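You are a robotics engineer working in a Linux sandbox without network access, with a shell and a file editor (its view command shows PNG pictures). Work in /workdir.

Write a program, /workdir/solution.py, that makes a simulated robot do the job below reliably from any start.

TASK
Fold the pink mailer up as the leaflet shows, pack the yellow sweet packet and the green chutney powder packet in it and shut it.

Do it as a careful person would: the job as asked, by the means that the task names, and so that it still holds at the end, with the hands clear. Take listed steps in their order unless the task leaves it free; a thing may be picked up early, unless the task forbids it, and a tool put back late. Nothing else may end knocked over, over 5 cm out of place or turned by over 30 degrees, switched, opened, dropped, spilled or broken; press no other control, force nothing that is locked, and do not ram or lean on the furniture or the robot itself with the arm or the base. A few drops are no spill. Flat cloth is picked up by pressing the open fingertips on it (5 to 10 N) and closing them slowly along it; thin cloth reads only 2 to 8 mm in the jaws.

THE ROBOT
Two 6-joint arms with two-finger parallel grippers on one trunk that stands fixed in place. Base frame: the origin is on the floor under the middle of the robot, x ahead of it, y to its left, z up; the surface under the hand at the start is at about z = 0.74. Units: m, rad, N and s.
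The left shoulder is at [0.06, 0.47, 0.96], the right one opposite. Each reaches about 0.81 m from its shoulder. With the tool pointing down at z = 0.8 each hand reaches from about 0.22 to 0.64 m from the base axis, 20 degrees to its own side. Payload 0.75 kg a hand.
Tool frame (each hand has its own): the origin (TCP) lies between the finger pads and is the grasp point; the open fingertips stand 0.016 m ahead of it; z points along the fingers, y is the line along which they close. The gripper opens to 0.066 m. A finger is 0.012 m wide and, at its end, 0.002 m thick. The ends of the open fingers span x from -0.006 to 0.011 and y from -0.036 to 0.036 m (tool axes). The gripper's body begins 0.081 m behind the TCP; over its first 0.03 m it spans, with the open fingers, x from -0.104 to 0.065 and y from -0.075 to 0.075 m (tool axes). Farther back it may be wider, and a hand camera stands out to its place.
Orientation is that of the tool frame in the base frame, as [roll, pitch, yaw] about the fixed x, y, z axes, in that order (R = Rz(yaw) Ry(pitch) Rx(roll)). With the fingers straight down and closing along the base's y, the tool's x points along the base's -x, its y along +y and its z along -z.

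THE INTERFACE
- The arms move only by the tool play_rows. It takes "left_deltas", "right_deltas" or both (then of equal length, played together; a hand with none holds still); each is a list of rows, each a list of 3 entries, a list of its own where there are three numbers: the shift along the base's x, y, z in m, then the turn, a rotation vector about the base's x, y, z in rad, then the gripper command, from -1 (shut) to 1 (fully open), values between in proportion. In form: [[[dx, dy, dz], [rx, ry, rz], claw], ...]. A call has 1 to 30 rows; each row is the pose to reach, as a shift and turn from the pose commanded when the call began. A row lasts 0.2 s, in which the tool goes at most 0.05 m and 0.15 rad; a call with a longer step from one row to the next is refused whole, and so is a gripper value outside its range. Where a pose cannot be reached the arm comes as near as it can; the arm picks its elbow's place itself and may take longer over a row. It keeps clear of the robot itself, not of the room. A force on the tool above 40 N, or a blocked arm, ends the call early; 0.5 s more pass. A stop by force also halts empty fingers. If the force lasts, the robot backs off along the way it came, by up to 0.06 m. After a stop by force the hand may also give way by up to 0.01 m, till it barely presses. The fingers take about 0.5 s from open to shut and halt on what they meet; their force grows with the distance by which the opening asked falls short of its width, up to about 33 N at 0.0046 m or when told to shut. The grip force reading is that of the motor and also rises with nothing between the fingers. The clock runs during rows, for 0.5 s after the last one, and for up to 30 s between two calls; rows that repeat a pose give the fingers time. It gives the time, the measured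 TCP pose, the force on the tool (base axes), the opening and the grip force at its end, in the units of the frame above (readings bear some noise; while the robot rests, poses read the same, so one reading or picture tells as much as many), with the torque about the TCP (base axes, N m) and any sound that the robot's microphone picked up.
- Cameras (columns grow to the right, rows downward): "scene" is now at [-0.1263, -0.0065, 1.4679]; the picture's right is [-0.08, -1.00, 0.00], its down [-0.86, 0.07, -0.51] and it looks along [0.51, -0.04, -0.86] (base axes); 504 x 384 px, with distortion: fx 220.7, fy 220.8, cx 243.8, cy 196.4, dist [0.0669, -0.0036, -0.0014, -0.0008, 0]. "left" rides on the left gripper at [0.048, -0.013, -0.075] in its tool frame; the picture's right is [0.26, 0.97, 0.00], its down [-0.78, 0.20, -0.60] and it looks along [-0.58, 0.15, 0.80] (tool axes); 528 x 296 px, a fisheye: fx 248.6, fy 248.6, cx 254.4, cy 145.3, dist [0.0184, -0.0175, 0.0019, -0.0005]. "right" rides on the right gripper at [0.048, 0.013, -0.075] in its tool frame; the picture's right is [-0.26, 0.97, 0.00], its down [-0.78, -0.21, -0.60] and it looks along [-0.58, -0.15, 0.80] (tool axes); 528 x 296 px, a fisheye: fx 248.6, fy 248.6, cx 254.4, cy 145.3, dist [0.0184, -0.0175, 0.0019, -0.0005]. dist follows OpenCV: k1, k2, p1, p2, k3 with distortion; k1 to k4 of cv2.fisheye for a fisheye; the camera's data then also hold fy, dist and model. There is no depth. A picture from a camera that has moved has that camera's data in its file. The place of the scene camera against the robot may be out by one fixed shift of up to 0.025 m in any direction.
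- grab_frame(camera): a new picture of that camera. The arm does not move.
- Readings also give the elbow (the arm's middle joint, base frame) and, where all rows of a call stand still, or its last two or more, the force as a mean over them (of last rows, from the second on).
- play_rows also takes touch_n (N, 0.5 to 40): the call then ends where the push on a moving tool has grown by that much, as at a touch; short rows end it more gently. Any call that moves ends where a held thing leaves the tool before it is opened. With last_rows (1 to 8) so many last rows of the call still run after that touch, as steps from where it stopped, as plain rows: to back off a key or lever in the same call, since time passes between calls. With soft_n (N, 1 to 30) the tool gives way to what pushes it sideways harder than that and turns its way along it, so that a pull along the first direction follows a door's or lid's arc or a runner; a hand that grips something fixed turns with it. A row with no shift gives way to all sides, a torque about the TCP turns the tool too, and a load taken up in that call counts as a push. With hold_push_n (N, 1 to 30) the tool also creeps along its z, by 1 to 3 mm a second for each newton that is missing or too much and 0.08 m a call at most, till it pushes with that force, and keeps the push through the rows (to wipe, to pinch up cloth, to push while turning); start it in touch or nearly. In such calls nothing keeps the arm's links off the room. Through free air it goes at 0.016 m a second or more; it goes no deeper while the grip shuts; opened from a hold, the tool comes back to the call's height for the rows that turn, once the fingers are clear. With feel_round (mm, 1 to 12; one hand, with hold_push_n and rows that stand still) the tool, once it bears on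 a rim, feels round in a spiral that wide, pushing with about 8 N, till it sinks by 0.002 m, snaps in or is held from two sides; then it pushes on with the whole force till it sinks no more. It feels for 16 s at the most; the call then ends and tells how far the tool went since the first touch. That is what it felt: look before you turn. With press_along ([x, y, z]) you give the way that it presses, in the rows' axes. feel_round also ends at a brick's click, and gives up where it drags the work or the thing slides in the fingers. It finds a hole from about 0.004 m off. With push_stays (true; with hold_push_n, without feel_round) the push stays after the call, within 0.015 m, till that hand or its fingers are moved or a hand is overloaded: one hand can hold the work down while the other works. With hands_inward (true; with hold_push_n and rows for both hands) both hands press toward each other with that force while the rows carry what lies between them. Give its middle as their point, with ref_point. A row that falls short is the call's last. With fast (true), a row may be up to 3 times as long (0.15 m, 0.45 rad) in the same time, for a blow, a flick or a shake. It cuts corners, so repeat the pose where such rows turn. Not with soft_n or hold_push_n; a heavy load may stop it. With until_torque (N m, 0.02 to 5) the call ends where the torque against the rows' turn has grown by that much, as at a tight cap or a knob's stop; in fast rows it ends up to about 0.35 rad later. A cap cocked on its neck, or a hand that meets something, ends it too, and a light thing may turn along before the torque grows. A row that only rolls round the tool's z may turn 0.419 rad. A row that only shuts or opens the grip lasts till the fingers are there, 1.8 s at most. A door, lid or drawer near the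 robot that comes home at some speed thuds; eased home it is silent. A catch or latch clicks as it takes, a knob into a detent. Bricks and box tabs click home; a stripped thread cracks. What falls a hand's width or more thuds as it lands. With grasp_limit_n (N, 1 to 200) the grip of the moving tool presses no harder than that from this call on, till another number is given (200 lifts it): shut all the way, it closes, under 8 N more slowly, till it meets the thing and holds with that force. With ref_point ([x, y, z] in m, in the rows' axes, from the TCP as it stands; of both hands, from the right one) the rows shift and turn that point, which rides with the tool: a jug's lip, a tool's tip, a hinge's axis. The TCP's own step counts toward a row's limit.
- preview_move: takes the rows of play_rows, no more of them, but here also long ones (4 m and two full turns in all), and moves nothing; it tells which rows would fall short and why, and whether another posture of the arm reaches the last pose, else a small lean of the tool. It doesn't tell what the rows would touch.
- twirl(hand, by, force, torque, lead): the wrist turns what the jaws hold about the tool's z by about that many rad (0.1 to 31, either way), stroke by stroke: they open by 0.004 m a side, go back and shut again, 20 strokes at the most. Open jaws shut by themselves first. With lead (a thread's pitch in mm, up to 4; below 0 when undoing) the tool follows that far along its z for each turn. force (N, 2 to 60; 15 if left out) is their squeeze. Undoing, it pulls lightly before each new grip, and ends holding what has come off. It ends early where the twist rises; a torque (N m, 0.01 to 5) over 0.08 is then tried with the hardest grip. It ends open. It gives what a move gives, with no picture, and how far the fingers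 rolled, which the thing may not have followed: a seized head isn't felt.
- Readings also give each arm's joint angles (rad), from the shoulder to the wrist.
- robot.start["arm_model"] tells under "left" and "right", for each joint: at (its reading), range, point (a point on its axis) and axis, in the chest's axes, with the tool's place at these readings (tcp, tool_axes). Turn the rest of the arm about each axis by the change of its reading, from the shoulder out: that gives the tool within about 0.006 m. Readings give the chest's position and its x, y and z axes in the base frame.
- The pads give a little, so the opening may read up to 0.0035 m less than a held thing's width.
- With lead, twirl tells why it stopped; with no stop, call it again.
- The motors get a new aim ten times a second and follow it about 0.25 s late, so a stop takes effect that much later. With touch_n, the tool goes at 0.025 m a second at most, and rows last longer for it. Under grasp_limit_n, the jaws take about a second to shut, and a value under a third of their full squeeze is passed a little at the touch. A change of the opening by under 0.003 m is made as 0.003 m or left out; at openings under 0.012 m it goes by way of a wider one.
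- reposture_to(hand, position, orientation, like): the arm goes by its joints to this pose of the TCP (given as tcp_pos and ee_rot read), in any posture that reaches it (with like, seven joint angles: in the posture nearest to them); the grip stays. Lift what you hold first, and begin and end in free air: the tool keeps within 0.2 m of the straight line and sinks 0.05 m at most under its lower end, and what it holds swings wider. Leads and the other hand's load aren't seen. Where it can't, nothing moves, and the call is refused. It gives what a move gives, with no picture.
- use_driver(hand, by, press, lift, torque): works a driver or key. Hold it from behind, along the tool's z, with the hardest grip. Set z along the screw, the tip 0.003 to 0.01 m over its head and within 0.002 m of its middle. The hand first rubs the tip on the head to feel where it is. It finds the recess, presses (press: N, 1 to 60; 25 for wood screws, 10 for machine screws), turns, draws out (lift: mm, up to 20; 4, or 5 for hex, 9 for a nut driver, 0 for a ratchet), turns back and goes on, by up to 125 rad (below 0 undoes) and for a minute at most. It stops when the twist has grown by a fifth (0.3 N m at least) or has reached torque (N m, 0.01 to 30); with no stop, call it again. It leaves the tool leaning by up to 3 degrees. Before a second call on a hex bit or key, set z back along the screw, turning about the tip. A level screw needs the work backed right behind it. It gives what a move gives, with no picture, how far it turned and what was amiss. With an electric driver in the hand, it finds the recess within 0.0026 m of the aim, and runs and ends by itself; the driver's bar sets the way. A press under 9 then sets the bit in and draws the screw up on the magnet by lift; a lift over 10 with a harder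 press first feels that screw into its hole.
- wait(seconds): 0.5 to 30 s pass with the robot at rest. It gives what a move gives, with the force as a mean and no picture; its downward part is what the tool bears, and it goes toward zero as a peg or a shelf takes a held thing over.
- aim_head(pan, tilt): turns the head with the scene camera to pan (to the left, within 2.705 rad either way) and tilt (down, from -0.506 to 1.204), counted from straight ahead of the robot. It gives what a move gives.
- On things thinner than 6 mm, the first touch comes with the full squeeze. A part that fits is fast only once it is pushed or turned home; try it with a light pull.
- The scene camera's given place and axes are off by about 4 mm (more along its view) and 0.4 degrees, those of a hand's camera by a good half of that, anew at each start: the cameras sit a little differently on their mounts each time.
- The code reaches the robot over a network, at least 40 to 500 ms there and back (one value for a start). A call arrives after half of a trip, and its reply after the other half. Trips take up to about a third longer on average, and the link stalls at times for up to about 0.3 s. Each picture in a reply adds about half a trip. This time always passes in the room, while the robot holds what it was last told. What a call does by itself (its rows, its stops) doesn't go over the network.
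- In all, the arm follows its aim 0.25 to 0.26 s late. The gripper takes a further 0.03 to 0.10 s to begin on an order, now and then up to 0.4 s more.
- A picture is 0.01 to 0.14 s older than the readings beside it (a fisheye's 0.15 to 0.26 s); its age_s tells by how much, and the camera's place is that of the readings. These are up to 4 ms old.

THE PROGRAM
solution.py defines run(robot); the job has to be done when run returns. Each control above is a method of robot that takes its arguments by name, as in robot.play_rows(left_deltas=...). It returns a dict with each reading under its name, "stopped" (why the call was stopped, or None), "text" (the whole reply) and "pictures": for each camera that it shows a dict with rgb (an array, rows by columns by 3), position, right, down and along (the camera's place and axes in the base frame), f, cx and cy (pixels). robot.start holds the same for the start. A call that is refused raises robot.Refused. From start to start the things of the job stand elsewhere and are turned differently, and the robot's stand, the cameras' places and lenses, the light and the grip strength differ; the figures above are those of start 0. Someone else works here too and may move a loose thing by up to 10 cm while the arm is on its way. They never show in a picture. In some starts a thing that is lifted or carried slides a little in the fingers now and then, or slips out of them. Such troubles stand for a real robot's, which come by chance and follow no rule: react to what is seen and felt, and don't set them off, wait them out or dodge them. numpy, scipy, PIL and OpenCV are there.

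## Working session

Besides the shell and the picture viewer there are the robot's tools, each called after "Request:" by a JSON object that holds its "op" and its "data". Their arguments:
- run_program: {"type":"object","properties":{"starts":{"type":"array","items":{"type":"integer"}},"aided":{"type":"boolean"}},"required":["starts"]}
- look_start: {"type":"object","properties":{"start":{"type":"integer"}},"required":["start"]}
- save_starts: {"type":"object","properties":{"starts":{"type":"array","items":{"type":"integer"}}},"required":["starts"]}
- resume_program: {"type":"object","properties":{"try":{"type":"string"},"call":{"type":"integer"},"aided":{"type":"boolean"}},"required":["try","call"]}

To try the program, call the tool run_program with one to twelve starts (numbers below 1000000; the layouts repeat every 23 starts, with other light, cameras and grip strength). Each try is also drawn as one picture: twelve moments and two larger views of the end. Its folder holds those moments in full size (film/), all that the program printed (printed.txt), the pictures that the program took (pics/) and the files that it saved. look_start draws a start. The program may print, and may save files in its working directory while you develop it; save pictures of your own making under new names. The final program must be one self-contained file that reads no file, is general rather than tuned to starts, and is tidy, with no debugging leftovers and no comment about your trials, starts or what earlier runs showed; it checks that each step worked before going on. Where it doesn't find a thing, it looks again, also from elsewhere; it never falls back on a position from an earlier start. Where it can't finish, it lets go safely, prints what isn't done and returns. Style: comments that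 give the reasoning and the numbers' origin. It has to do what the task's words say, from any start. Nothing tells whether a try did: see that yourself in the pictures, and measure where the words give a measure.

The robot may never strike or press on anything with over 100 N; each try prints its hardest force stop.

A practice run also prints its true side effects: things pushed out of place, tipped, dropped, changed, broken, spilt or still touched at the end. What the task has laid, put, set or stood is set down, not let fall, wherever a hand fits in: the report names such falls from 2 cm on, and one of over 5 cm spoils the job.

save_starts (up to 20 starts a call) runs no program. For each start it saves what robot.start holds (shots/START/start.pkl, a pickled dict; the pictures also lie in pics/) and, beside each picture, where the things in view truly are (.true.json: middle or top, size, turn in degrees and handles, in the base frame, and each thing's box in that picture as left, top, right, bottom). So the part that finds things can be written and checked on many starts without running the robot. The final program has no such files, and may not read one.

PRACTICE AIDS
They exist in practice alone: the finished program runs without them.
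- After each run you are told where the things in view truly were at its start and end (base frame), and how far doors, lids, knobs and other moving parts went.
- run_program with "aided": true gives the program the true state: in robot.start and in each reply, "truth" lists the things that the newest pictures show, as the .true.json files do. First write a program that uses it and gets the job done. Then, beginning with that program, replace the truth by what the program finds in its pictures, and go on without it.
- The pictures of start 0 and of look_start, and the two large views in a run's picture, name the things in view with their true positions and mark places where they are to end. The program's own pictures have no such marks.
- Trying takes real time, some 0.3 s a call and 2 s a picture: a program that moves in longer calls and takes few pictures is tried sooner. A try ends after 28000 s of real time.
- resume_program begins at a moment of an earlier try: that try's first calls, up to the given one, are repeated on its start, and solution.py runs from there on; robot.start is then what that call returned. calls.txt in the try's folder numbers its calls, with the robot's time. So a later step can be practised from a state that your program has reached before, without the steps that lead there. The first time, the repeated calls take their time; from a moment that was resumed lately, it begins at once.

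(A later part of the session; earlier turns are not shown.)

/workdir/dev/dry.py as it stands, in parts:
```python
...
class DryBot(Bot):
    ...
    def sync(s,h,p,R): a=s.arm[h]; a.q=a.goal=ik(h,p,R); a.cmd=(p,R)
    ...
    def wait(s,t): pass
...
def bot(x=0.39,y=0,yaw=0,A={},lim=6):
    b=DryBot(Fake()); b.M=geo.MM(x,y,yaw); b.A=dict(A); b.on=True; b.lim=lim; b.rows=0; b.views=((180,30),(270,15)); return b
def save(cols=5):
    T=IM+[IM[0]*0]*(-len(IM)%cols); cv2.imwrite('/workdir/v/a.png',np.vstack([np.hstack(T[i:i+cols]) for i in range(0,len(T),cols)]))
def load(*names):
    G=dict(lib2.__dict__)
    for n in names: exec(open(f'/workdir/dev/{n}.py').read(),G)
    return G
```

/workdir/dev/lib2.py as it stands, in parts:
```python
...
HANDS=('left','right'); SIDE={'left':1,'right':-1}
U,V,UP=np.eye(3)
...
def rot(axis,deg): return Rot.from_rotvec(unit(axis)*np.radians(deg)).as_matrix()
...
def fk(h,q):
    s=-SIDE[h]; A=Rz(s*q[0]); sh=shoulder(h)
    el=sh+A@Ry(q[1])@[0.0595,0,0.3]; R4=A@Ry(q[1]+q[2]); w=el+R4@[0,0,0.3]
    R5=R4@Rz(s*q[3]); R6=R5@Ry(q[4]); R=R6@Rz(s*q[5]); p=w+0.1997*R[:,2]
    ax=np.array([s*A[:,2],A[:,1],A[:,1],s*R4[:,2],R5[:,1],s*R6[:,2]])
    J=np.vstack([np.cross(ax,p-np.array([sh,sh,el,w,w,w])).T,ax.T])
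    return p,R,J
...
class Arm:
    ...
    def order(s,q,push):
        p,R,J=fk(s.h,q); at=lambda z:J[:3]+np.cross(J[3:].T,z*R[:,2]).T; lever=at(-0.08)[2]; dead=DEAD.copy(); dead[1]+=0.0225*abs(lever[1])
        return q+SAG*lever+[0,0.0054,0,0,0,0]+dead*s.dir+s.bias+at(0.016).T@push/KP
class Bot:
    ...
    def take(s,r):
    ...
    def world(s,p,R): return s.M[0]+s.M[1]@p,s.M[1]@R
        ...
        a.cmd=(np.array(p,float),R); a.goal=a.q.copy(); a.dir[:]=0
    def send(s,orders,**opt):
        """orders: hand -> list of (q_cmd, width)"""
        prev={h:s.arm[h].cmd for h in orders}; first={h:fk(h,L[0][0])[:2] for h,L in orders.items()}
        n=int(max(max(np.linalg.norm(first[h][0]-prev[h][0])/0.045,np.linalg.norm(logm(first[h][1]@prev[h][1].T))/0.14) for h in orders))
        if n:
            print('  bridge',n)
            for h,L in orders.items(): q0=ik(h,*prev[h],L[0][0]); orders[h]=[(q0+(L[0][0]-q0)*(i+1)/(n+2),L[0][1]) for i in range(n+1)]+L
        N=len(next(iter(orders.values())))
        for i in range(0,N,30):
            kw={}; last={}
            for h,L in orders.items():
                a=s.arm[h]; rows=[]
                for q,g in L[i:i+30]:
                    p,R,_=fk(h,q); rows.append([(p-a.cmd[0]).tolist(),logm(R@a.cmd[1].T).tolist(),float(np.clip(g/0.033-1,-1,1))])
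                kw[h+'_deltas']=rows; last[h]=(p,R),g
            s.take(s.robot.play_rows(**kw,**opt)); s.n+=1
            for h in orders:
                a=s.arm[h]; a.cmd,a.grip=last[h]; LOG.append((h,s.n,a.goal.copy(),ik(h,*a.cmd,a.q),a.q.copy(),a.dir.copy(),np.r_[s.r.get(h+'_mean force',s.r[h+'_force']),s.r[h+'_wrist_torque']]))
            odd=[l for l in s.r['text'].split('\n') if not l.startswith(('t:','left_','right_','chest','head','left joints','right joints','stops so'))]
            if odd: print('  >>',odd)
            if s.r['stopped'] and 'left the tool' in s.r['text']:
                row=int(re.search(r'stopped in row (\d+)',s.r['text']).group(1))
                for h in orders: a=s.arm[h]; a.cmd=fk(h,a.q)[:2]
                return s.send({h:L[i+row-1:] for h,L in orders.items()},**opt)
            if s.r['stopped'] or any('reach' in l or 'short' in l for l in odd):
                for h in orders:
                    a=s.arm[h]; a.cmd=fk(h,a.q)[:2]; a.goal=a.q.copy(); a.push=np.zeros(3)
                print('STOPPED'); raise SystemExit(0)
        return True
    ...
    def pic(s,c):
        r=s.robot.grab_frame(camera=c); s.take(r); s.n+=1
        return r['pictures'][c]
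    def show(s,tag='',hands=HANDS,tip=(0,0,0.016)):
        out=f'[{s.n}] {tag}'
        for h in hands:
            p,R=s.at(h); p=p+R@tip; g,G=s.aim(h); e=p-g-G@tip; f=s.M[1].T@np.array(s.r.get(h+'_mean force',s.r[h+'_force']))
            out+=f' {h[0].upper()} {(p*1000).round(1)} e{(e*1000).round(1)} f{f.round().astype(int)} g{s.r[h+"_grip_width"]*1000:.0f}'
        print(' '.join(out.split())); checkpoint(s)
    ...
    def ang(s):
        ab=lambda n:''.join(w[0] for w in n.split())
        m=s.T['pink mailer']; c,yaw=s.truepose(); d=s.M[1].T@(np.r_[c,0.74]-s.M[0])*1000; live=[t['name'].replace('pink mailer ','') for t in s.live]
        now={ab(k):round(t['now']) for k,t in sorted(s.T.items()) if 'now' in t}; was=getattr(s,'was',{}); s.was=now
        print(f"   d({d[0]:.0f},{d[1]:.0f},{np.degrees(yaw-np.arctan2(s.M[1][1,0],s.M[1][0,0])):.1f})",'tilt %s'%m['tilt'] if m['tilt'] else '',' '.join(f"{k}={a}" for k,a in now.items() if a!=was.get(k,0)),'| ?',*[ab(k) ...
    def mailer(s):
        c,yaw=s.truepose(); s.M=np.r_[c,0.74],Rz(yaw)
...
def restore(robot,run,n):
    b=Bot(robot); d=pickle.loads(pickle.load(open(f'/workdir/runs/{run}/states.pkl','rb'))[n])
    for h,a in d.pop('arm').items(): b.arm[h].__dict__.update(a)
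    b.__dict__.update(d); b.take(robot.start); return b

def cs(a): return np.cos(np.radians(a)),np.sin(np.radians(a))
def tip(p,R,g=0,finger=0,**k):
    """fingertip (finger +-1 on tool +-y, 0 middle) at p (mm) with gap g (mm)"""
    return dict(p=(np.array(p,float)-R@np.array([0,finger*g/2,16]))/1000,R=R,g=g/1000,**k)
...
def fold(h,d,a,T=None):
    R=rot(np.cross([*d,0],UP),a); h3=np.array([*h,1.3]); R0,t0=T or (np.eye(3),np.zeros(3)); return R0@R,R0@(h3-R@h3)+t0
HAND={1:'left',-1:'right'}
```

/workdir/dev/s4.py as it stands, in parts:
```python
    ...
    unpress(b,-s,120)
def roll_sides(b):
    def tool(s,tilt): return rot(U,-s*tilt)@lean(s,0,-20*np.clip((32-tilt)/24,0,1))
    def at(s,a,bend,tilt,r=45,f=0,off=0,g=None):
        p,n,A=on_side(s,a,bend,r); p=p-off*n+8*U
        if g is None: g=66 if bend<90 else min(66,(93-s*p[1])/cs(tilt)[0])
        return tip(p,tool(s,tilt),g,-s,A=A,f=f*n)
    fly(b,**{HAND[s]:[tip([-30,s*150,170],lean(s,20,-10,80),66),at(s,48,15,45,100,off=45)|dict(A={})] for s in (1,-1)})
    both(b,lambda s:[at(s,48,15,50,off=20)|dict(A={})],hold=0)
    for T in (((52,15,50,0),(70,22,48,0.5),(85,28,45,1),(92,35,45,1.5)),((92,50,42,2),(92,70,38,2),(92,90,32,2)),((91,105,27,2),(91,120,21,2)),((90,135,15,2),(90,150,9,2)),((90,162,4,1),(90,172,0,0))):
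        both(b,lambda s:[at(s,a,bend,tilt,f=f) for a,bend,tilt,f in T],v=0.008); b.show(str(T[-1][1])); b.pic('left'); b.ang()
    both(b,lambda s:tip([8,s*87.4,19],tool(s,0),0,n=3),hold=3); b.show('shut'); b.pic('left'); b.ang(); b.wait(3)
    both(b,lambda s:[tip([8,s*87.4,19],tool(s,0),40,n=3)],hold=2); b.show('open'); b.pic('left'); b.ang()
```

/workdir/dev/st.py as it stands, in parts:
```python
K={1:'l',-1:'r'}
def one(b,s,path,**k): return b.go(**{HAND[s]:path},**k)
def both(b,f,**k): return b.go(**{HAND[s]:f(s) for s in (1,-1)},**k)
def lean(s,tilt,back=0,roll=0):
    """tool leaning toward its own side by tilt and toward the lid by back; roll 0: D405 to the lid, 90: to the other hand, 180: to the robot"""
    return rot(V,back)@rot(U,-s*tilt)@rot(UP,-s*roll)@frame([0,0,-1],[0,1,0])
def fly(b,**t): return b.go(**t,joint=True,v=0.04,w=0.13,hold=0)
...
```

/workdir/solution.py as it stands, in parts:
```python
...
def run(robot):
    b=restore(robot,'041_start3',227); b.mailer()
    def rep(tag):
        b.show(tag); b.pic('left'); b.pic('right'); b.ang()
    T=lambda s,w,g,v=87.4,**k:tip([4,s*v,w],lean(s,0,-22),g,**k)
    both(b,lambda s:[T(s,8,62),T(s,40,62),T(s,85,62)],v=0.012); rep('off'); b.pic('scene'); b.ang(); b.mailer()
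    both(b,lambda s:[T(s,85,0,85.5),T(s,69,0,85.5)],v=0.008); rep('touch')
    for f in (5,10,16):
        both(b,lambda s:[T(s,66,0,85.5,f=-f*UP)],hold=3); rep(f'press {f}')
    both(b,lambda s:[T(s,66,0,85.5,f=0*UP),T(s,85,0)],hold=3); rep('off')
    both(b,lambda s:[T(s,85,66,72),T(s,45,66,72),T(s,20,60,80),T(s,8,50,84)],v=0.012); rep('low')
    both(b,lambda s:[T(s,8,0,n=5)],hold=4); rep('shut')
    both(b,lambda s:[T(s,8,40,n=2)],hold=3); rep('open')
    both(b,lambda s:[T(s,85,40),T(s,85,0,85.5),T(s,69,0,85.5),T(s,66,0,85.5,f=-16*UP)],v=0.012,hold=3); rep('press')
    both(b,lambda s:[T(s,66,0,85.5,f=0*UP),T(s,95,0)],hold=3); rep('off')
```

Request:
{"op": "resume_program", "data": {"try": "041_start3", "call": 227, "aided": true}}

```text
start 3: the program ran to its end; ended at 523 s after 34 calls; force stops 0; side effects: none; picture: runs/042_start3/film.png
truly, at the start (base frame, m): pink mailer middle [0.334, -0.015, 0.741], turned -90.0 degrees; yellow sweet packet middle [0.421, 0.314, 0.751], turned 158.0 degrees; pink mailer inside top [0.338, -0.015, 0.743], turned -90.0 degrees; green chutney powder packet middle [0.551, -0.204, 0.749], turned -39.0 degrees; pink mailer left wall top middle [0.334, 0.143, 0.741], turned to 0.0 degrees (shut 90.0, open 0.0); pink mailer left inner wall middle [0.334, 0.177, 0.741], turned to 0.0 degrees (shut 90.0, open 0.0); pink mailer left back ear middle [0.421, 0.098, 0.741], turned to 0.0 degrees (shut 90.0, open 0.0); pink mailer left outer wall middle [0.334, 0.108, 0.741], turned to -0.0 degrees (shut 90.0, open 0.0); pink mailer left lid wing middle [0.509, 0.088, 0.741], turned to 0.0 degrees (shut 90.0, open 0.0); pink mailer left front ear middle [0.248, 0.098, 0.741], turned to -0.0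 degrees (shut 90.0, open 0.0); pink mailer back wall middle [0.423, -0.015, 0.741], turned to -0.0 degrees (shut 90.0, open 0.0); pink mailer lid middle [0.509, -0.015, 0.741], turned to -0.0 degrees (shut 90.0, open 0.0); pink mailer front wall middle [0.247, -0.015, 0.741], turned to 0.0 degrees (shut 90.0, open 0.0); pink mailer tuck flap middle [0.592, -0.015, 0.741], turned to -0.0 degrees (shut 90.0, open 0.0); pink mailer right back ear middle [0.421, -0.127, 0.741], turned to 0.0 degrees (shut 90.0, open 0.0); pink mailer right outer wall middle [0.334, -0.137, 0.741], turned to -0.0 degrees (shut 90.0, open 0.0)
truly, at the end (base frame, m): pink mailer middle [0.377, 0.02, 0.741], turned -91.0 degrees; yellow sweet packet middle [0.539, 0.218, 0.751], turned -156.0 degrees; pink mailer inside top [0.381, 0.02, 0.743], turned -91.0 degrees; green chutney powder packet middle [0.551, -0.204, 0.749], turned -39.0 degrees; pink mailer right lid wing middle [0.44, -0.084, 0.86], turned to -0.4 degrees (shut 90.0, open 0.0); pink mailer right wall top middle [0.375, -0.067, 0.805], turned to 75.0 degrees (shut 90.0, open 0.0); pink mailer left lid wing middle [0.441, 0.121, 0.86], turned to 8.0 degrees (shut 90.0, open 0.0); pink mailer right inner wall middle [0.375, -0.064, 0.775], turned to 104.1 degrees (shut 90.0, open 0.0); pink mailer right outer wall middle [0.375, -0.071, 0.773], turned to 89.7 degrees (shut 90.0, open 0.0); pink mailer left inner wall middle [0.381, 0.154, 0.795], turned to 73.2 degrees (shut 90.0, open 0.0); pink mailer lid middle [0.442, 0.019, 0.859], turned to -0.7 degrees (shut 90.0, open 0.0); pink mailer right back ear middle [0.409, -0.068, 0.773], turned to 89.5 degrees (shut 90.0, open 0.0); pink mailer left back ear middle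 [0.413, 0.11, 0.773], turned to 83.4 degrees (shut 90.0, open 0.0); pink mailer left front ear middle [0.348, 0.108, 0.772], turned to 91.8 degrees (shut 90.0, open 0.0); pink mailer right front ear middle [0.344, -0.066, 0.772], turned to 89.5 degrees (shut 90.0, open 0.0); pink mailer left outer wall middle [0.38, 0.14, 0.753], turned to 22.1 degrees (shut 90.0, open 0.0)
truly, parts that move: pink mailer left wall top turns from 90 (shut) to 0 (open) degrees: 0 at the start, 0 to 59.3 on the way, 33.1 at the end; pink mailer left inner wall turns from 90 (shut) to 0 (open) degrees: 0 at the start, 0 to 122.4 on the way, 73.2 at the end; pink mailer left back ear turns from 90 (shut) to 0 (open) degrees: 0 at the start, 0 to 93.4 on the way, 83.4 at the end; pink mailer left outer wall turns from 90 (shut) to 0 (open) degrees: -0 at the start, -0 to 90.4 on the way, 22.1 at the end; pink mailer left lid wing turns from 90 (shut) to 0 (open) degrees: 0 at the start, 0 to 8 on the way, 8 at the end; pink mailer left front ear turns from 90 (shut) to 0 (open) degrees: -0 at the start, -0 to 93.1 on the way, 91.8 at the end; pink mailer back wall turns from 90 (shut) to 0 (open) degrees: -0 at the start, -0 to 88 on the way, 86.4 at the end; pink mailer lid turns from 90 (shut) to 0 (open) degrees: -0 at the start, -0.7 to -0 on the way, -0.7 at the end
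[228] off L [ 7.5 82.6 94.2] e[ 3.5 -4.7 9.2] f[ 1 -1 -3] g62 R [ 7.4 -81.2 95.7] e[ 3.4 6.2 10.7] f[ 0 0 -3] g62
   d(0,-11,0.0)  lbe=84 lfe=89 liw=73 low=52 lwt=33 riw=109 rwt=69 | ?
   d(0,-11,0.0)   | ?
[232] touch L [ 8.2 81. 78.7] e[ 4.2 -4.4 9.7] f[0 0 2] g0 R [ 8.7 -80.1 79.7] e[ 4.7 5.3 10.7] f[1 1 0] g0
   d(0,0,0.0)  lbe=83 liw=76 low=51 | ?
[235] press 5 L [ 6.2 83.5 70.3] e[ 2.2 -2. 4.3] f[1 0 2] g0 R [ 6.3 -83.9 70.3] e[2.3 1.5 4.3] f[0 1 2] g0
   d(0,0,0.0)  liw=83 low=49 lwt=35 rwt=70 | ?
[238] press 10 L [ 5.2 85.3 68.2] e[ 1.2 -0.2 2.1] f[ 2 -2 5] g0 R [ 6.4 -84. 70. ] e[2.3 1.5 3.9] f[0 1 6] g0
   d(0,0,0.0)  liw=85 low=48 | ?
[241] press 16 L [ 5.3 85.8 67.9] e[1.3 0.3 1.8] f[ 2 -2 10] g0 R [ 6.4 -84.1 69.9] e[2.4 1.4 3.9] f[ 2 3 11] g0
   d(0,0,0.0)  riw=108 | ?
[244] off L [ 5.7 83.9 86.2] e[ 1.7 -3.4 1.2] f[ 0 0 -2] g0 R [ 5.6 -85.9 87.6] e[1.6 1.5 2.6] f[ 0 0 -2] g0
   d(0,0,0.0)  liw=74 lwt=33 riw=109 | ?
[247] low L [13.1 82.8 20.5] e[ 9.1 -1.2 12.5] f[0 0 3] g50 R [ 11.5 -81.8 18.4] e[ 7.5 2.2 10.4] f[1 0 2] g50
   d(2,-16,0.0) tilt 4 bw=88 lbe=85 liw=120 low=10 lwt=50 | ?
[250] shut L [11.9 84.7 19.9] e[ 7.9 -2.7 11.9] f[ 2 -2 0] g2 R [ 10.1 -84.5 17.3] e[6.1 2.9 9.2] f[2 4 0] g9
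   d(2,2,-0.6)  bw=87 lbe=93 lfe=93 liw=116 low=18 lwt=44 riw=108 rwt=72 | ?
[253] open L [11. 83.6 20.1] e[ 7. -3.7 12.1] f[ 2 -2 -1] g40 R [ 9.8 -85. 17.8] e[5.8 2.4 9.8] f[ 1 1 -2] g40
   d(-1,16,-1.7)  bw=86 lbe=89 lfe=92 liw=111 low=7 lwt=41 riw=104 rwt=75 | ?
[256] press L [ 0.8 90.5 56.7] e[-3.2 5. -9.4] f[0 0 1] g0 R [ -0.6 -92.7 55.4] e[ -4.6 -7.2 -10.7] f[0 0 1] g0
   d(-2,15,-1.1)  lbe=83 liw=73 low=22 lwt=33 | ?
[259] off L [ 9. 82.6 104.8] e[ 5. -4.8 9.8] f[ 0 -1 -2] g0 R [ 9.1 -81.5 106.7] e[ 5. 5.9 11.7] f[ 0 0 -2] g0
   d(-2,15,-1.1)  l=-1 | ?
```

```bash
cd /workdir; python3 - <<'E'
import pickle,numpy as np
np.set_printoptions(precision=1,suppress=True,linewidth=200)
for run in ('041','042'):
  L=pickle.load(open(f'runs/{run}_start3/log.pkl','rb'))
  for h,n,goal,cmd,q,d,f in L:
    if h=='left': print(n,goal.round(1),'cmd-goal',((cmd-goal)*1000).round().astype(int),'q-cmd',((q-cmd)*1000).round().astype(int),d.round().astype(int))
E
cat runs/042_start3/calls.txt | tail -36 | head -12
```

```text
214 [ 1.   0.7  1.7 -0.4  0.7  1.4] cmd-goal [ 1 -7 -7 -4 -2  4] q-cmd [-2  4 10  2 -2  2] [ 0  1  0 -1 -1  1]
217 [ 1.   0.7  1.7 -0.4  0.7  1.4] cmd-goal [ 1 -7 -7 -4 -2  4] q-cmd [ 7  9 10  1 -6  4] [ 0  1  0 -1 -1  1]
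218 [ 1.   0.7  1.7 -0.4  0.7  1.4] cmd-goal [ 1 -7 -7 -4 -2  4] q-cmd [ 3  9  8 -3  0  0] [ 0  1  0 -1 -1  1]
221 [ 1.   0.7  1.7 -0.4  0.7  1.4] cmd-goal [ 1 11  4  1  2  4] q-cmd [ 4 -9 -3  2 -2 -2] [ 0  1  0 -1 -1  1]
224 [ 1.   0.7  1.7 -0.4  0.7  1.4] cmd-goal [ 1 29 16  7  6  4] q-cmd [  5 -24 -14  -9  -8   2] [ 0  1  0 -1 -1  1]
227 [ 1.   0.7  1.7 -0.4  0.7  1.4] cmd-goal [ 1 -7 -7 -4 -2  4] q-cmd [ 4 13  3  1  0 -2] [ 0  1  0 -1 -1  1]
228 [ 0.9  0.5  1.7 -0.4  0.8  1.3] cmd-goal [ -5 -31 -16   0   1  -4] q-cmd [ 7 21  3 -6  2 12] [-1 -1 -1  1  1 -1]
232 [ 1.   0.5  1.7 -0.4  0.8  1.3] cmd-goal [ 5 -7 -3 -4 -2  4] q-cmd [ -7  -5 -10   7   4  -9] [ 1  1  1 -1 -1  1]
235 [ 1.   0.5  1.7 -0.4  0.8  1.3] cmd-goal [ 5  2  4 -1  1  4] q-cmd [-7 -7 -9  3 -1 -6] [ 1  1  1 -1 -1  1]
238 [ 1.   0.5  1.7 -0.4  0.8  1.3] cmd-goal [ 5 11 10  1  4  4] q-cmd [ -6 -15 -10  -5  -5  -4] [ 1  1  1 -1 -1  1]
241 [ 1.   0.5  1.7 -0.4  0.8  1.3] cmd-goal [ 5 22 17  5  8  4] q-cmd [ -5 -25 -17 -13  -7  -4] [ 1  1  1 -1 -1  1]
244 [ 1.   0.5  1.7 -0.4  0.8  1.3] cmd-goal [  0 -20  -9  -2   0   0] q-cmd [ 2 24 -1 -3  0  2] [0 0 0 0 0 0]
247 [ 1.   0.7  1.7 -0.4  0.7  1.4] cmd-goal [-5 -7 -2 -4 -2  4] q-cmd [ -9 -15  -2   0  -1 -17] [-1  1  1 -1 -1  1]
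250 [ 1.   0.7  1.7 -0.5  0.7  1.4] cmd-goal [ -5 -32  -2  -4  -2   4] q-cmd [ -5  14 -10   6   8 -12] [-1 -1  1 -1 -1  1]
253 [ 1.   0.7  1.7 -0.5  0.7  1.4] cmd-goal [ -5 -32  -2  -4  -2   4] q-cmd [-1 13 -9  1  7  0] [-1 -1  1 -1 -1  1]
256 [ 1.   0.5  1.7 -0.4  0.8  1.3] cmd-goal [ 2 22 17  5  8  4] q-cmd [ -2  -5 -16   3   4   0] [ 0  1  1 -1 -1  1]
259 [ 1.   0.5  1.7 -0.3  0.9  1.3] cmd-goal [ -5 -32 -16   0   1  -4] q-cmd [ 4 25 -5 -3  6  4] [-1 -1 -1  1  1 -1]
226 492.4 s grab_frame
227 496.0 s play_rows
228 498.5 s play_rows
229 498.6 s grab_frame
230 498.7 s grab_frame
231 498.8 s grab_frame
232 500.6 s play_rows
233 500.6 s grab_frame
234 500.7 s grab_frame
235 502.3 s play_rows
236 502.4 s grab_frame
237 502.4 s grab_frame
```

```bash
cd /workdir; cat dev/dims.py | head -40; python3 -c "
import cv2; im=cv2.imread('dev/mosaic.png'); print(im.shape)"
```

```text
import json,numpy as np
from scipy.optimize import least_squares
np.set_printoptions(precision=1,suppress=True)
S=[]
for s in range(23):
    th={}
    for c in ('scene','left','right'):
        for t in json.load(open(f'/workdir/shots/{s}/pics/000_{c}.true.json'))['things']: th[t['name']]=t
    pts={}
    for k,t in th.items():
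        if not k.startswith('pink'): continue
        k=k.replace('pink mailer','').strip()
        for f in ('centre','pivot','top'):
            if f in t: pts[(k,f)]=np.array(t[f][:2])
        if 'handles' in t: pts[(k,'h')]=np.array(t['handles'][0][:2])
    S.append((pts,np.array([*th['pink mailer']['centre'][:2],np.radians(th['pink mailer']['yaw']+90)])))
R=lambda a:np.array([[np.cos(a),-np.sin(a)],[np.sin(a),np.cos(a)]])
poses=[p.copy() for _,p in S]
for it in range(10):
    L={}
    for (pts,_),p in zip(S,poses):
        for k,x in pts.items():
            l=R(p[2]).T@(x-p[:2]); 
            if k[0].startswith('right'): l[1]*=-1
            L.setdefault((k[0].replace('right ','s ').replace('left ','s '),k[1]),[]).append(l)
    m={k:np.mean(v,0) for k,v in L.items()}
    for k in m:
        if not k[0].startswith('s '): m[k][1]=0
    m[('','centre')][:]=0
    def mod(k):
        l=m[(k[0].replace('right ','s ').replace('left ','s '),k[1])].copy()
        if k[0].startswith('right'): l[1]*=-1
        return l
    poses=[least_squares(lambda p:np.concatenate([R(p[2])@mod(k)+p[:2]-x for k,x in pts.items()]),p).x for (pts,_),p in zip(S,poses)]
for k in sorted(m): print(k,m[k]*1000,len(L[k]))
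np.save('/workdir/dev/poses.npy',poses)
import pickle; pickle.dump(m,open('/workdir/dev/pts.pkl','wb'))
(1740, 1000, 3)
```

```bash
cd /workdir; python3 dev/dims.py | tr '\n' ';' | sed 's/  */ /g'; grep -l mosaic dev/*.py; cat $(grep -l mosaic dev/*.py | head -1)
```

```text
('', 'centre') [0. 0.] 23;('back wall', 'centre') [88.2 0. ] 21;('back wall', 'pivot') [56.6 0. ] 21;('front wall', 'centre') [-87.5 0. ] 15;('front wall', 'pivot') [-56.5 0. ] 15;('inside', 'top') [3.9 0. ] 23;('lid', 'centre') [174.6 0. ] 10;('lid', 'pivot') [119.7 0. ] 10;('s back ear', 'centre') [ 86.7 112.5] 39;('s back ear', 'h') [ 82.8 132. ] 39;('s back ear', 'pivot') [88.8 87.4] 39;('s front ear', 'centre') [-86.4 112.5] 30;('s front ear', 'h') [-82.7 131.9] 30;('s front ear', 'pivot') [-88.7 87.3] 30;('s inner wall', 'centre') [ 0.1 191.6] 44;('s inner wall', 'h') [ -0. 214.9] 44;('s inner wall', 'pivot') [ -0. 160.6] 44;('s lid wing', 'centre') [174.9 102.7] 24;('s lid wing', 'h') [186.3 125.5] 24;('s lid wing', 'pivot') [172.8 79.5] 24;('s outer wall', 'centre') [ 0.1 122.5] 46;('s outer wall', 'pivot') [ 0. 90.8] 46;('s wall top', 'centre') [ 0. 157.4] 45;('s wall top', 'pivot') [ 0. 153.8] 45;('tuck flap', 'centre') [257.6 0. ] 2;('tuck flap', 'h') [277.4 0. ] 2;('tuck flap', 'pivot') [229. 0.] 2;dev/an3.py
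from vis0 import *
P=np.load('poses.npy'); T=[]; OUT=[]
for st in (3,16):
  L=pickle.load(open(f'/workdir/runs/006_start{st}/log.pkl','rb'))['log']
  M=(np.r_[P[st][:2],0.74],Rz(P[st][2]))
  for i,l in enumerate(L):
    if l['pic'] is None: continue
    c0,C0=campose(l['pic']); c0,C0=M[1].T@(c0-M[0]),M[1].T@C0
    c,C,n,e,cov=fitpose(l['pic'],c0,C0,HALF)
    OUT.append(dict(st=st,h=l['h'],c=M[0]+M[1]@c,C=M[1]@C,n=n,e=e,l=l,prev=L[i-1],cov=cov,M=M))
    im=rectify(l['pic'],c,C,res=0.0005).astype(np.float32); im[im.mean(2)<70]=np.nan
    if e<1.2 and n>100: T.append(im[:,:500].astype(np.float16)); T.append(im[:,::-1][:,:500].astype(np.float16))
print([(o['n'],round(o['e'],1)) for o in OUT].__repr__().replace('np.int64','').replace('np.float64',''))
pickle.dump(OUT,open('fits.pkl','wb'))
im=np.vstack([np.nan_to_num(np.nanmedian(np.array([t[i:i+30] for t in T],np.float32),0)) for i in range(0,len(T[0]),30)]).astype(np.uint8)[:,:,::-1]
im=cv2.resize(im,None,fx=2,fy=2,interpolation=cv2.INTER_CUBIC)
px=lambda p:(int(round((0.24-p[1])/0.00025+0.5)),int(round((0.30-p[0])/0.00025+0.5)))
cv2.imwrite('mosaic.png',im)
for p in samples(HALF)[0]: cv2.circle(im,px(p),1,(255,0,0),-1)
for u in np.arange(-0.12,0.3,0.02): cv2.putText(im,'%.0f'%(u*1000),px((u,0.24)),0,0.5,(0,0,0),1); cv2.line(im,px((u,0.24)),px((u,0.232)),(0,0,0))
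for v in np.arange(0,0.24,0.02): cv2.putText(im,'%.0f'%(v*1000),px((0.296,v)),0,0.5,(0,0,0),1); cv2.line(im,px((0.3,v)),px((0.292,v)),(0,0,0))
cv2.imwrite('../v/a.png',im)
```

```bash
cd /workdir; python3 - <<'E'
import cv2,numpy as np
im=cv2.imread('dev/mosaic.png')
px=lambda u,v:(int(round((240-v)/0.25+0.5)),int(round((300-u)/0.25+0.5)))
T=[]
for v0,v1 in ((232,208),(100,72)):
    (x0,y0),(x1,y1)=px(62,v0),px(-62,v1)
    c=cv2.resize(im[y0:y1,x0:x1],None,fx=3,fy=3,interpolation=cv2.INTER_CUBIC); c=np.ascontiguousarray(np.rot90(c,-1))
    for v in range(v1,v0+1,2):
        y=int((v0-v)*12); cv2.line(c,(0,y),(20,y),(0,0,0)); cv2.putText(c,str(v),(22,y+4),0,0.4,(0,0,0),1); cv2.line(c,(730,y),(750,y),(0,0,0))
    T.append(c)
cv2.imwrite('v/a.png',np.vstack(T))
E
```

```text
(no output)
```

View /workdir/v/a.png

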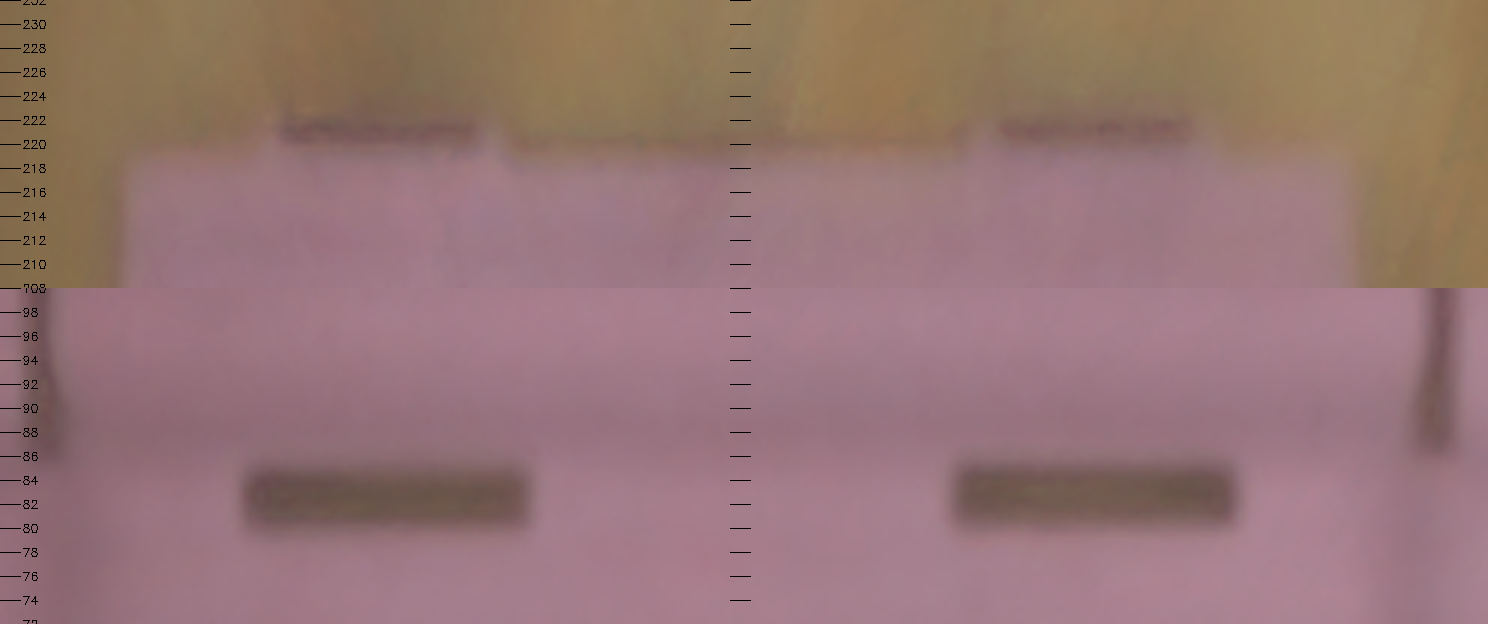

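```bash
cd /workdir; python3 - <<'E'
s=open('/workdir/dev/lib2.py').read()
s=s.replace("""    def send(s,orders""","""    def resync(s,h):
        a=s.arm[h]; p,R,_=fk(h,a.order(a.goal,a.push)); s.take(s.robot.reposture_to(hand=h,position=list(map(float,p)),orientation=Rot.from_matrix(R).as_euler('xyz').tolist())); s.n+=1; a.cmd=(p,R)
    def send(s,orders""")
s=s.replace("""                for h in orders: a=s.arm[h]; a.cmd=fk(h,a.q)[:2]
""","""                for h in orders: s.resync(h)
""")
open('/workdir/dev/lib2.py','w').write(s)
E
cat > dev/r.py <<'E'
def run(robot):
    b=restore(robot,'042_start3',259); b.mailer()
    def rep(tag,h='right'):
        b.show(tag,[h]); b.pic(h); b.ang()
    T=lambda s,w,g,v=87.4,u=4,**k:tip([u,s*v,w],lean(s,0,-22),g,**k)
    for h in HANDS: b.resync(h)
    b.show('sync'); print(b.r['text'][-300:]); s=-1
    one(b,1,[T(1,120,0,120)])
    one(b,s,[T(s,72,0,84.5)],v=0.008); rep('touch')
    for f in (5,12,20,27):
        one(b,s,[T(s,66,0,84.5,f=-f*UP)],hold=4); rep(f'press {f}')
    one(b,s,[T(s,66,0,84.5,f=0*UP),T(s,85,0)],hold=3); rep('off')
    one(b,s,[tip([0,-40,70],lean(s,-20,-10,0),0)],hold=3); rep('look')
    one(b,1,[tip([0,100,150],lean(1,20,-10,0),66)]); one(b,s,[tip([10,-50,35],lean(s,0,-10,0),0)],hold=3); rep('look')
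E
./mk lib2 st s1 s2 s3 s4 s5 r
```

```text
(no output)
```

Request:
{"op": "resume_program", "data": {"try": "042_start3", "call": 259, "aided": true}}

```text
start 3: the program ran to its end; ended at 544 s after 20 calls; force stops 0; side effects: sweet box flap is still touched; picture: runs/043_start3/film.png
truly, at the start (base frame, m): pink mailer middle [0.334, -0.015, 0.741], turned -90.0 degrees; yellow sweet packet middle [0.421, 0.314, 0.751], turned 158.0 degrees; pink mailer inside top [0.338, -0.015, 0.743], turned -90.0 degrees; green chutney powder packet middle [0.551, -0.204, 0.749], turned -39.0 degrees; pink mailer left wall top middle [0.334, 0.143, 0.741], turned to 0.0 degrees (shut 90.0, open 0.0); pink mailer left inner wall middle [0.334, 0.177, 0.741], turned to 0.0 degrees (shut 90.0, open 0.0); pink mailer left back ear middle [0.421, 0.098, 0.741], turned to 0.0 degrees (shut 90.0, open 0.0); pink mailer left outer wall middle [0.334, 0.108, 0.741], turned to -0.0 degrees (shut 90.0, open 0.0); pink mailer left lid wing middle [0.509, 0.088, 0.741], turned to 0.0 degrees (shut 90.0, open 0.0); pink mailer left front ear middle [0.248, 0.098, 0.741], turned to -0.0 degrees (shut 90.0, open 0.0); pink mailer back wall middle [0.423, -0.015, 0.741], turned to -0.0 degrees (shut 90.0, open 0.0); pink mailer lid middle [0.509, -0.015, 0.741], turned to -0.0 degrees (shut 90.0, open 0.0); pink mailer front wall middle [0.247, -0.015, 0.741], turned to 0.0 degrees (shut 90.0, open 0.0); pink mailer tuck flap middle [0.592, -0.015, 0.741], turned to -0.0 degrees (shut 90.0, open 0.0); pink mailer right back ear middle [0.421, -0.127, 0.741], turned to 0.0 degrees (shut 90.0, open 0.0); pink mailer right outer wall middle [0.334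, -0.137, 0.741], turned to -0.0 degrees (shut 90.0, open 0.0)
truly, at the end (base frame, m): pink mailer middle [0.379, 0.02, 0.753], turned -91.0 degrees; yellow sweet packet middle [0.539, 0.218, 0.751], turned -156.0 degrees; pink mailer inside top [0.383, 0.02, 0.754], turned -91.0 degrees; green chutney powder packet middle [0.551, -0.204, 0.749], turned -39.0 degrees; pink mailer right inner wall middle [0.383, -0.064, 0.784], turned to 85.7 degrees (shut 90.0, open 0.0); pink mailer right outer wall middle [0.383, -0.071, 0.784], turned to 89.6 degrees (shut 90.0, open 0.0); pink mailer right wall top middle [0.389, -0.068, 0.814], turned to 93.6 degrees (shut 90.0, open 0.0); pink mailer right front ear middle [0.352, -0.067, 0.789], turned to 89.5 degrees (shut 90.0, open 0.0); pink mailer right back ear middle [0.414, -0.069, 0.777], turned to 89.5 degrees (shut 90.0, open 0.0); pink mailer front wall middle [0.33, 0.021, 0.795], turned to 89.6 degrees (shut 90.0, open 0.0); pink mailer back wall middle [0.441, 0.018, 0.772], turned to 88.1 degrees (shut 90.0, open 0.0); pink mailer left lid wing middle [0.462, 0.12, 0.857], turned to 8.0 degrees (shut 90.0, open 0.0); pink mailer left inner wall middle [0.393, 0.153, 0.805], turned to 73.0 degrees (shut 90.0, open 0.0); pink mailer lid middle [0.463, 0.018, 0.856], turned to -0.9 degrees (shut 90.0, open 0.0); pink mailer right lid wing middle [0.46, -0.085, 0.856], turned to -0.4 degrees (shut 90.0, open 0.0); pink mailer left front ear middle [0.356, 0.107, 0.789], turned to 91.8 degrees (shut 90.0, open 0.0)
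truly, parts that move: pink mailer left wall top turns from 90 (shut) to 0 (open) degrees: 0 at the start, 0 to 49.7 on the way, 33.1 at the end; pink mailer left inner wall turns from 90 (shut) to 0 (open) degrees: 0 at the start, 0 to 119.8 on the way, 73 at the end; pink mailer left back ear turns from 90 (shut) to 0 (open) degrees: 0 at the start, 0 to 93.4 on the way, 83.3 at the end; pink mailer left outer wall turns from 90 (shut) to 0 (open) degrees: -0 at the start, -0 to 87 on the way, 22.1 at the end; pink mailer left lid wing turns from 90 (shut) to 0 (open) degrees: 0 at the start, 0 to 8 on the way, 8 at the end; pink mailer left front ear turns from 90 (shut) to 0 (open) degrees: -0 at the start, -0 to 93.1 on the way, 91.8 at the end; pink mailer back wall turns from 90 (shut) to 0 (open) degrees: -0 at the start, -0 to 88.1 on the way, 88.1 at the end; pink mailer lid turns from 90 (shut) to 0 (open) degrees: -0 at the start, -0.9 to -0 on the way, -0.9 at the end
[261] sync L [ 8. 68.8 102.2] e[ 3.4 -3.7 7.2] f[ 1 -3 0] g0 R [ 11.2 -98.6 103.3] e[3.2 3.6 8.2] f[1 3 0] g0
 -0.02, 0.01]
right_grip_width: 0.0
right_gripper_force: 20.5
right_joint angles: [0.979, 0.503, 0.0, 1.59, -0.386, 0.878, 1.237]
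right_elbow: [0.1699, -0.307, 1.194]
chest position: [0.0002, -0.0, 0.9602]
chest axes: [[1.0, 0.0, 0.0], [0.0, 1.0, 0.0], [0.0, 0.0, 1.0]]
head pan, tilt: [0.276, 1.086]
[263] touch R [ 3.3 -83.8 72.4] e[-0.7 0.7 0.4] f[-2 -3 1] g0
   d(0,0,-0.0)  l=-1 | ?
  >> ['heard: click, click']
[265] press 5 R [ 3. -83.1 68.5] e[-1. 1.4 2.5] f[-1 -1 9] g0
   d(0,0,-0.0)  riw=99 rwt=80 | ?
[267] press 12 R [ 2.8 -83. 67.5] e[-1.2 1.5 1.5] f[ 0 -1 16] g0
   d(0,0,-0.0)  riw=91 rwt=89 | ?
[269] press 20 R [ 3. -82.8 66.9] e[-1. 1.7 0.9] f[ 1 1 23] g0
   d(0,0,-0.0)  riw=86 rwt=94 | ?
[271] press 27 R [ 3.3 -83.9 66.9] e[-0.7 0.5 0.9] f[ 0 2 26] g0
   d(0,0,-0.0)  rwt=95 | ?
[273] off R [ 0.5 -87.7 79.1] e[-3.5 -0.3 -5.9] f[ 1 3 -2] g0
   d(0,0,-0.6)  rwt=94 | ?
[275] look R [ 1.2 -41.1 71. ] e[ 1.2 -1.2 1. ] f[-3 -6 1] g0
   d(1,0,-0.6) tilt 8 bw=88 | ?
  >> ['the right wrist leant on something, up to 4 N']
[278] look R [ 11.2 -50.2 34.2] e[ 1.2 -0.2 -0.9] f[ 3 4 -2] g0
   d(2,0,-0.6) tilt 12  | ?
```

```bash
cd /workdir
python3 - <<'E'
s=open('/workdir/dev/s4.py').read()
s=s[:s.index('def roll_sides')]
s+='''def on_inner(s,a,top,inner,r):
    T=fold((0,s*160.6),(0,s),inner,fold((0,s*153.8),(0,s),top,fold((0,s*90.8),(0,s),a)))
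    return T[0]@[0,s*(160.6+r),0]+T[1],T[0][:,2],{K[s]+'ow':a,K[s]+'wt':top,K[s]+'iw':inner}
def roll_sides(b):
    def tool(s,tilt): return rot(U,-s*tilt)@lean(s,0,-22*np.clip((36-tilt)/22,0,1))
    def at(s,a,top,inner,r,tilt,f=0,off=0):
        p,n,A=on_inner(s,a,top,inner,r); p=p-off*n+4*U
        g=66 if top+inner<100 else min(66,(93-s*p[1])/cs(tilt)[0])
        return tip(p,tool(s,tilt),g,-s,A=A,f=f*n)
    fly(b,**{HAND[s]:[tip([-30,s*150,170],lean(s,20,-10,80),66),at(s,48,5,10,100,45,off=45)|dict(A={})] for s in (1,-1)})
    both(b,lambda s:[at(s,48,5,10,25,50,off=14)|dict(A={})],hold=0)
    for T in (((52,8,15,20,50,0),(70,10,20,14,50,0.5),(85,10,22,9,50,1),(91,15,25,7,50,2)),((91,35,28,7,48,5),(91,55,30,8,46,5)),((91,75,30,10,44,4.5),(91,95,30,13,42,4)),
              ((91,93,32,28,34,3),(90,92,42,40,22,2.5)),((90,90,55,50,12,2),(90,88,68,55,4,2))):
        both(b,lambda s:[at(s,*t) for t in T],v=0.006); b.show(str(T[-1][1:3])); b.ang()
        if T[-1][1]==95: b.pic('left'); b.wait(8)
    T=lambda s,w,g,v=87.4,**k:tip([4,s*v,w],tool(s,0),g,**k)
    both(b,lambda s:T(s,9,26,80,f=0*U,n=2),hold=0)
    both(b,lambda s:T(s,9,0,n=3,A=on_inner(s,90,90,90,0)[2]),hold=4); b.show('shut'); b.pic('left'); b.ang(); b.wait(3)
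    both(b,lambda s:[T(s,9,26,n=2)],hold=2); b.show('open'); b.pic('left'); b.ang()
    both(b,lambda s:[T(s,80,26),T(s,80,0,84.5,n=2),T(s,71,0,84.5)],v=0.012,hold=0); b.ang()
    for s in (1,-1):
        one(b,s,[T(s,66,0,84.5,f=-16*UP,n=4)],hold=4); b.show('home',[HAND[s]]); b.ang()
    both(b,lambda s:[T(s,66,0,84.5,f=0*UP),T(s,85,0),tip([-30,s*130,130],lean(s,15,-15,30),0)],hold=0); b.show('rolled'); b.pic('scene'); b.ang()
'''
open('/workdir/dev/s4.py','w').write(s)
E
cat > dev/p2.py <<'E'
from dry import *
G=load('st','s1','s2','s3','s4','s5'); b=bot(0.385,A={'bw':90,'fw':90,'llw':8,'lfe':88,'rfe':88,'lbe':88,'rbe':88,'low':50,'row':50}); 
b.sync('left',*b.world(np.array([0,0.19,0.15]),G['lean'](1,61))); b.sync('right',*b.world(np.array([0,-0.022,0.14]),G['lean'](-1,12,0,160)))
G['roll_sides'](b); save(6)
E
cd dev; python3 p2.py 2>&1 | cut -c1-200 | grep -v '^  R'
```

```text
-- (15, 25)
-- (55, 30)
-- (95, 30)
  L[ 0 79 44] d422 q5=0.2 q6=0.3 q7=0.7 d405/llw:4 R[ 0 -79 44] d422 q5=0.2 q6=0.3 q7=0.7 d405/rlw:3
-- (92, 42)
  L[-2 77 35] d405/l:-1 d405/tf:5 d405/llw:-2 R[ -2 -77 35] d405/l:-1 d405/tf:5 d405/rlw:-2
  L[-2 78 29] d405/l:-3 d405/tf:-3 d405/llw:-5 R[ -2 -78 29] d405/l:-3 d405/tf:-3 d405/rlw:-3 LR rail/rail:15
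-- (88, 68)
  L[-2 80 24] f-/liw:-4 d405/l:-3 d405/tf:-3 d405/llw:-6 R[ -2 -80 24] f+/riw:-4 d405/l:-3 d405/tf:-3 d405/rlw:-3 LR rail/rail:10
  L[-2 87 24] f+/low:-4 f-/liw:-4 d405/l:-3 d405/tf:-3 d405/llw:-6 R[ -2 -87 24] f+/riw:-4 f-/row:-4 d405/l:-3 d405/tf:-3 d405/rlw:-3
-- shut
  L[-2 87 24] d405/l:-3 d405/tf:-3 d405/llw:-6 R[ -2 -87 24] d405/l:-3 d405/tf:-3 d405/rlw:-3
-- open
  L[-2 87 95] d405/tf:-3 R[ -2 -87 95] d405/tf:-3
  L[-2 84 95] d405/tf:-3 R[ -2 -84 95] d405/tf:-3 LR rail/rail:19
  L[-2 84 86] d405/tf:-3 R[ -2 -84 86] d405/tf:-3 LR rail/rail:19
  L[-2 84 81] d405/tf:-3 R[ -2 -84 86] d405/tf:-3 LR rail/rail:19
-- home
  L[-2 84 81] d405/tf:-3 R[ -2 -84 81] d405/tf:-3 LR rail/rail:19
-- home
  L[-2 84 81] d405/tf:-3 R[ -2 -84 81] d405/tf:-3 LR rail/rail:19
  L[ -2 87 100] d405/tf:0 R[ -2 -87 100] d405/tf:0
-- rolled
```

```bash
cd /workdir; sed -i 's|-22\*np.clip((36-tilt)/22,0,1))|-25*np.clip((33-tilt)/21,0,1))|; s|(90,88,68,55,4,2)|(90,88,68,55,6,2)|; s|T=lambda s,w,g,v=87.4,\*\*k:tip(\[4,s\*v,w\],tool(s,0),g,\*\*k)|T=lambda s,w,g,v=87.4,**k:tip([4,s*v,w],tool(s,3),g,**k)|' dev/s4.py; cd dev; python3 p2.py 2>&1 | cut -c1-200 | grep -v '^  R'; cd ..
cat > dev/r.py <<'E'
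def run(robot):
    b=restore(robot,'039_start3',197); b.mailer(); roll_sides(b)
E
./mk lib2 st s1 s2 s3 s4 s5 r
```

```text
-- (15, 25)
-- (55, 30)
-- (95, 30)
  L[ 4 85 50] mot/llw:4 R[ 4 -85 50] d405/rlw:5
  L[ 0 79 44] d424 q5=0.2 q6=0.3 q7=0.7 d405/llw:3 R[ 0 -79 44] d424 q5=0.2 q6=0.3 q7=0.7 d405/rlw:3
-- (92, 42)
  L[-3 77 34] d405/l:4 d405/tf:5 d405/llw:3 R[ -3 -77 34] d405/l:4 d405/tf:5 d405/rlw:4
  L[-3 78 28] d405/l:4 d405/tf:5 d405/llw:0 R[ -3 -78 28] d405/l:4 d405/tf:5 d405/rlw:4 LR rail/rail:21
-- (88, 68)
  L[-3 81 24] f-/liw:-4 d405/l:4 d405/tf:6 d405/llw:0 R[ -3 -81 24] f+/riw:-4 d405/l:4 d405/tf:6 d405/rlw:4 LR rail/rail:18
  L[-3 88 24] f+/low:-4 f-/lwt:-4 f-/liw:-4 d405/l:4 d405/tf:6 d405/llw:-0 R[ -3 -88 24] f+/rwt:-4 f+/riw:-4 f-/row:-4 d405/l:4 d405/tf:6 d405/rlw:4
-- shut
  L[-3 88 24] d405/l:4 d405/tf:6 d405/llw:-0 R[ -3 -88 24] d405/l:4 d405/tf:6 d405/rlw:4
-- open
  L[-3 88 95] d405/tf:4 R[ -3 -88 95] d405/tf:4
  L[-3 85 95] d405/tf:4 R[ -3 -85 95] d405/tf:4
  L[-3 85 86] d405/tf:4 R[ -3 -85 86] d405/tf:4
  L[-3 85 81] d405/tf:4 R[ -3 -85 86] d405/tf:4
-- home
  L[-3 85 81] d405/tf:4 R[ -3 -85 81] d405/tf:4
-- home
  L[-3 85 81] d405/tf:4 R[ -3 -85 81] d405/tf:4
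-- rolled
```

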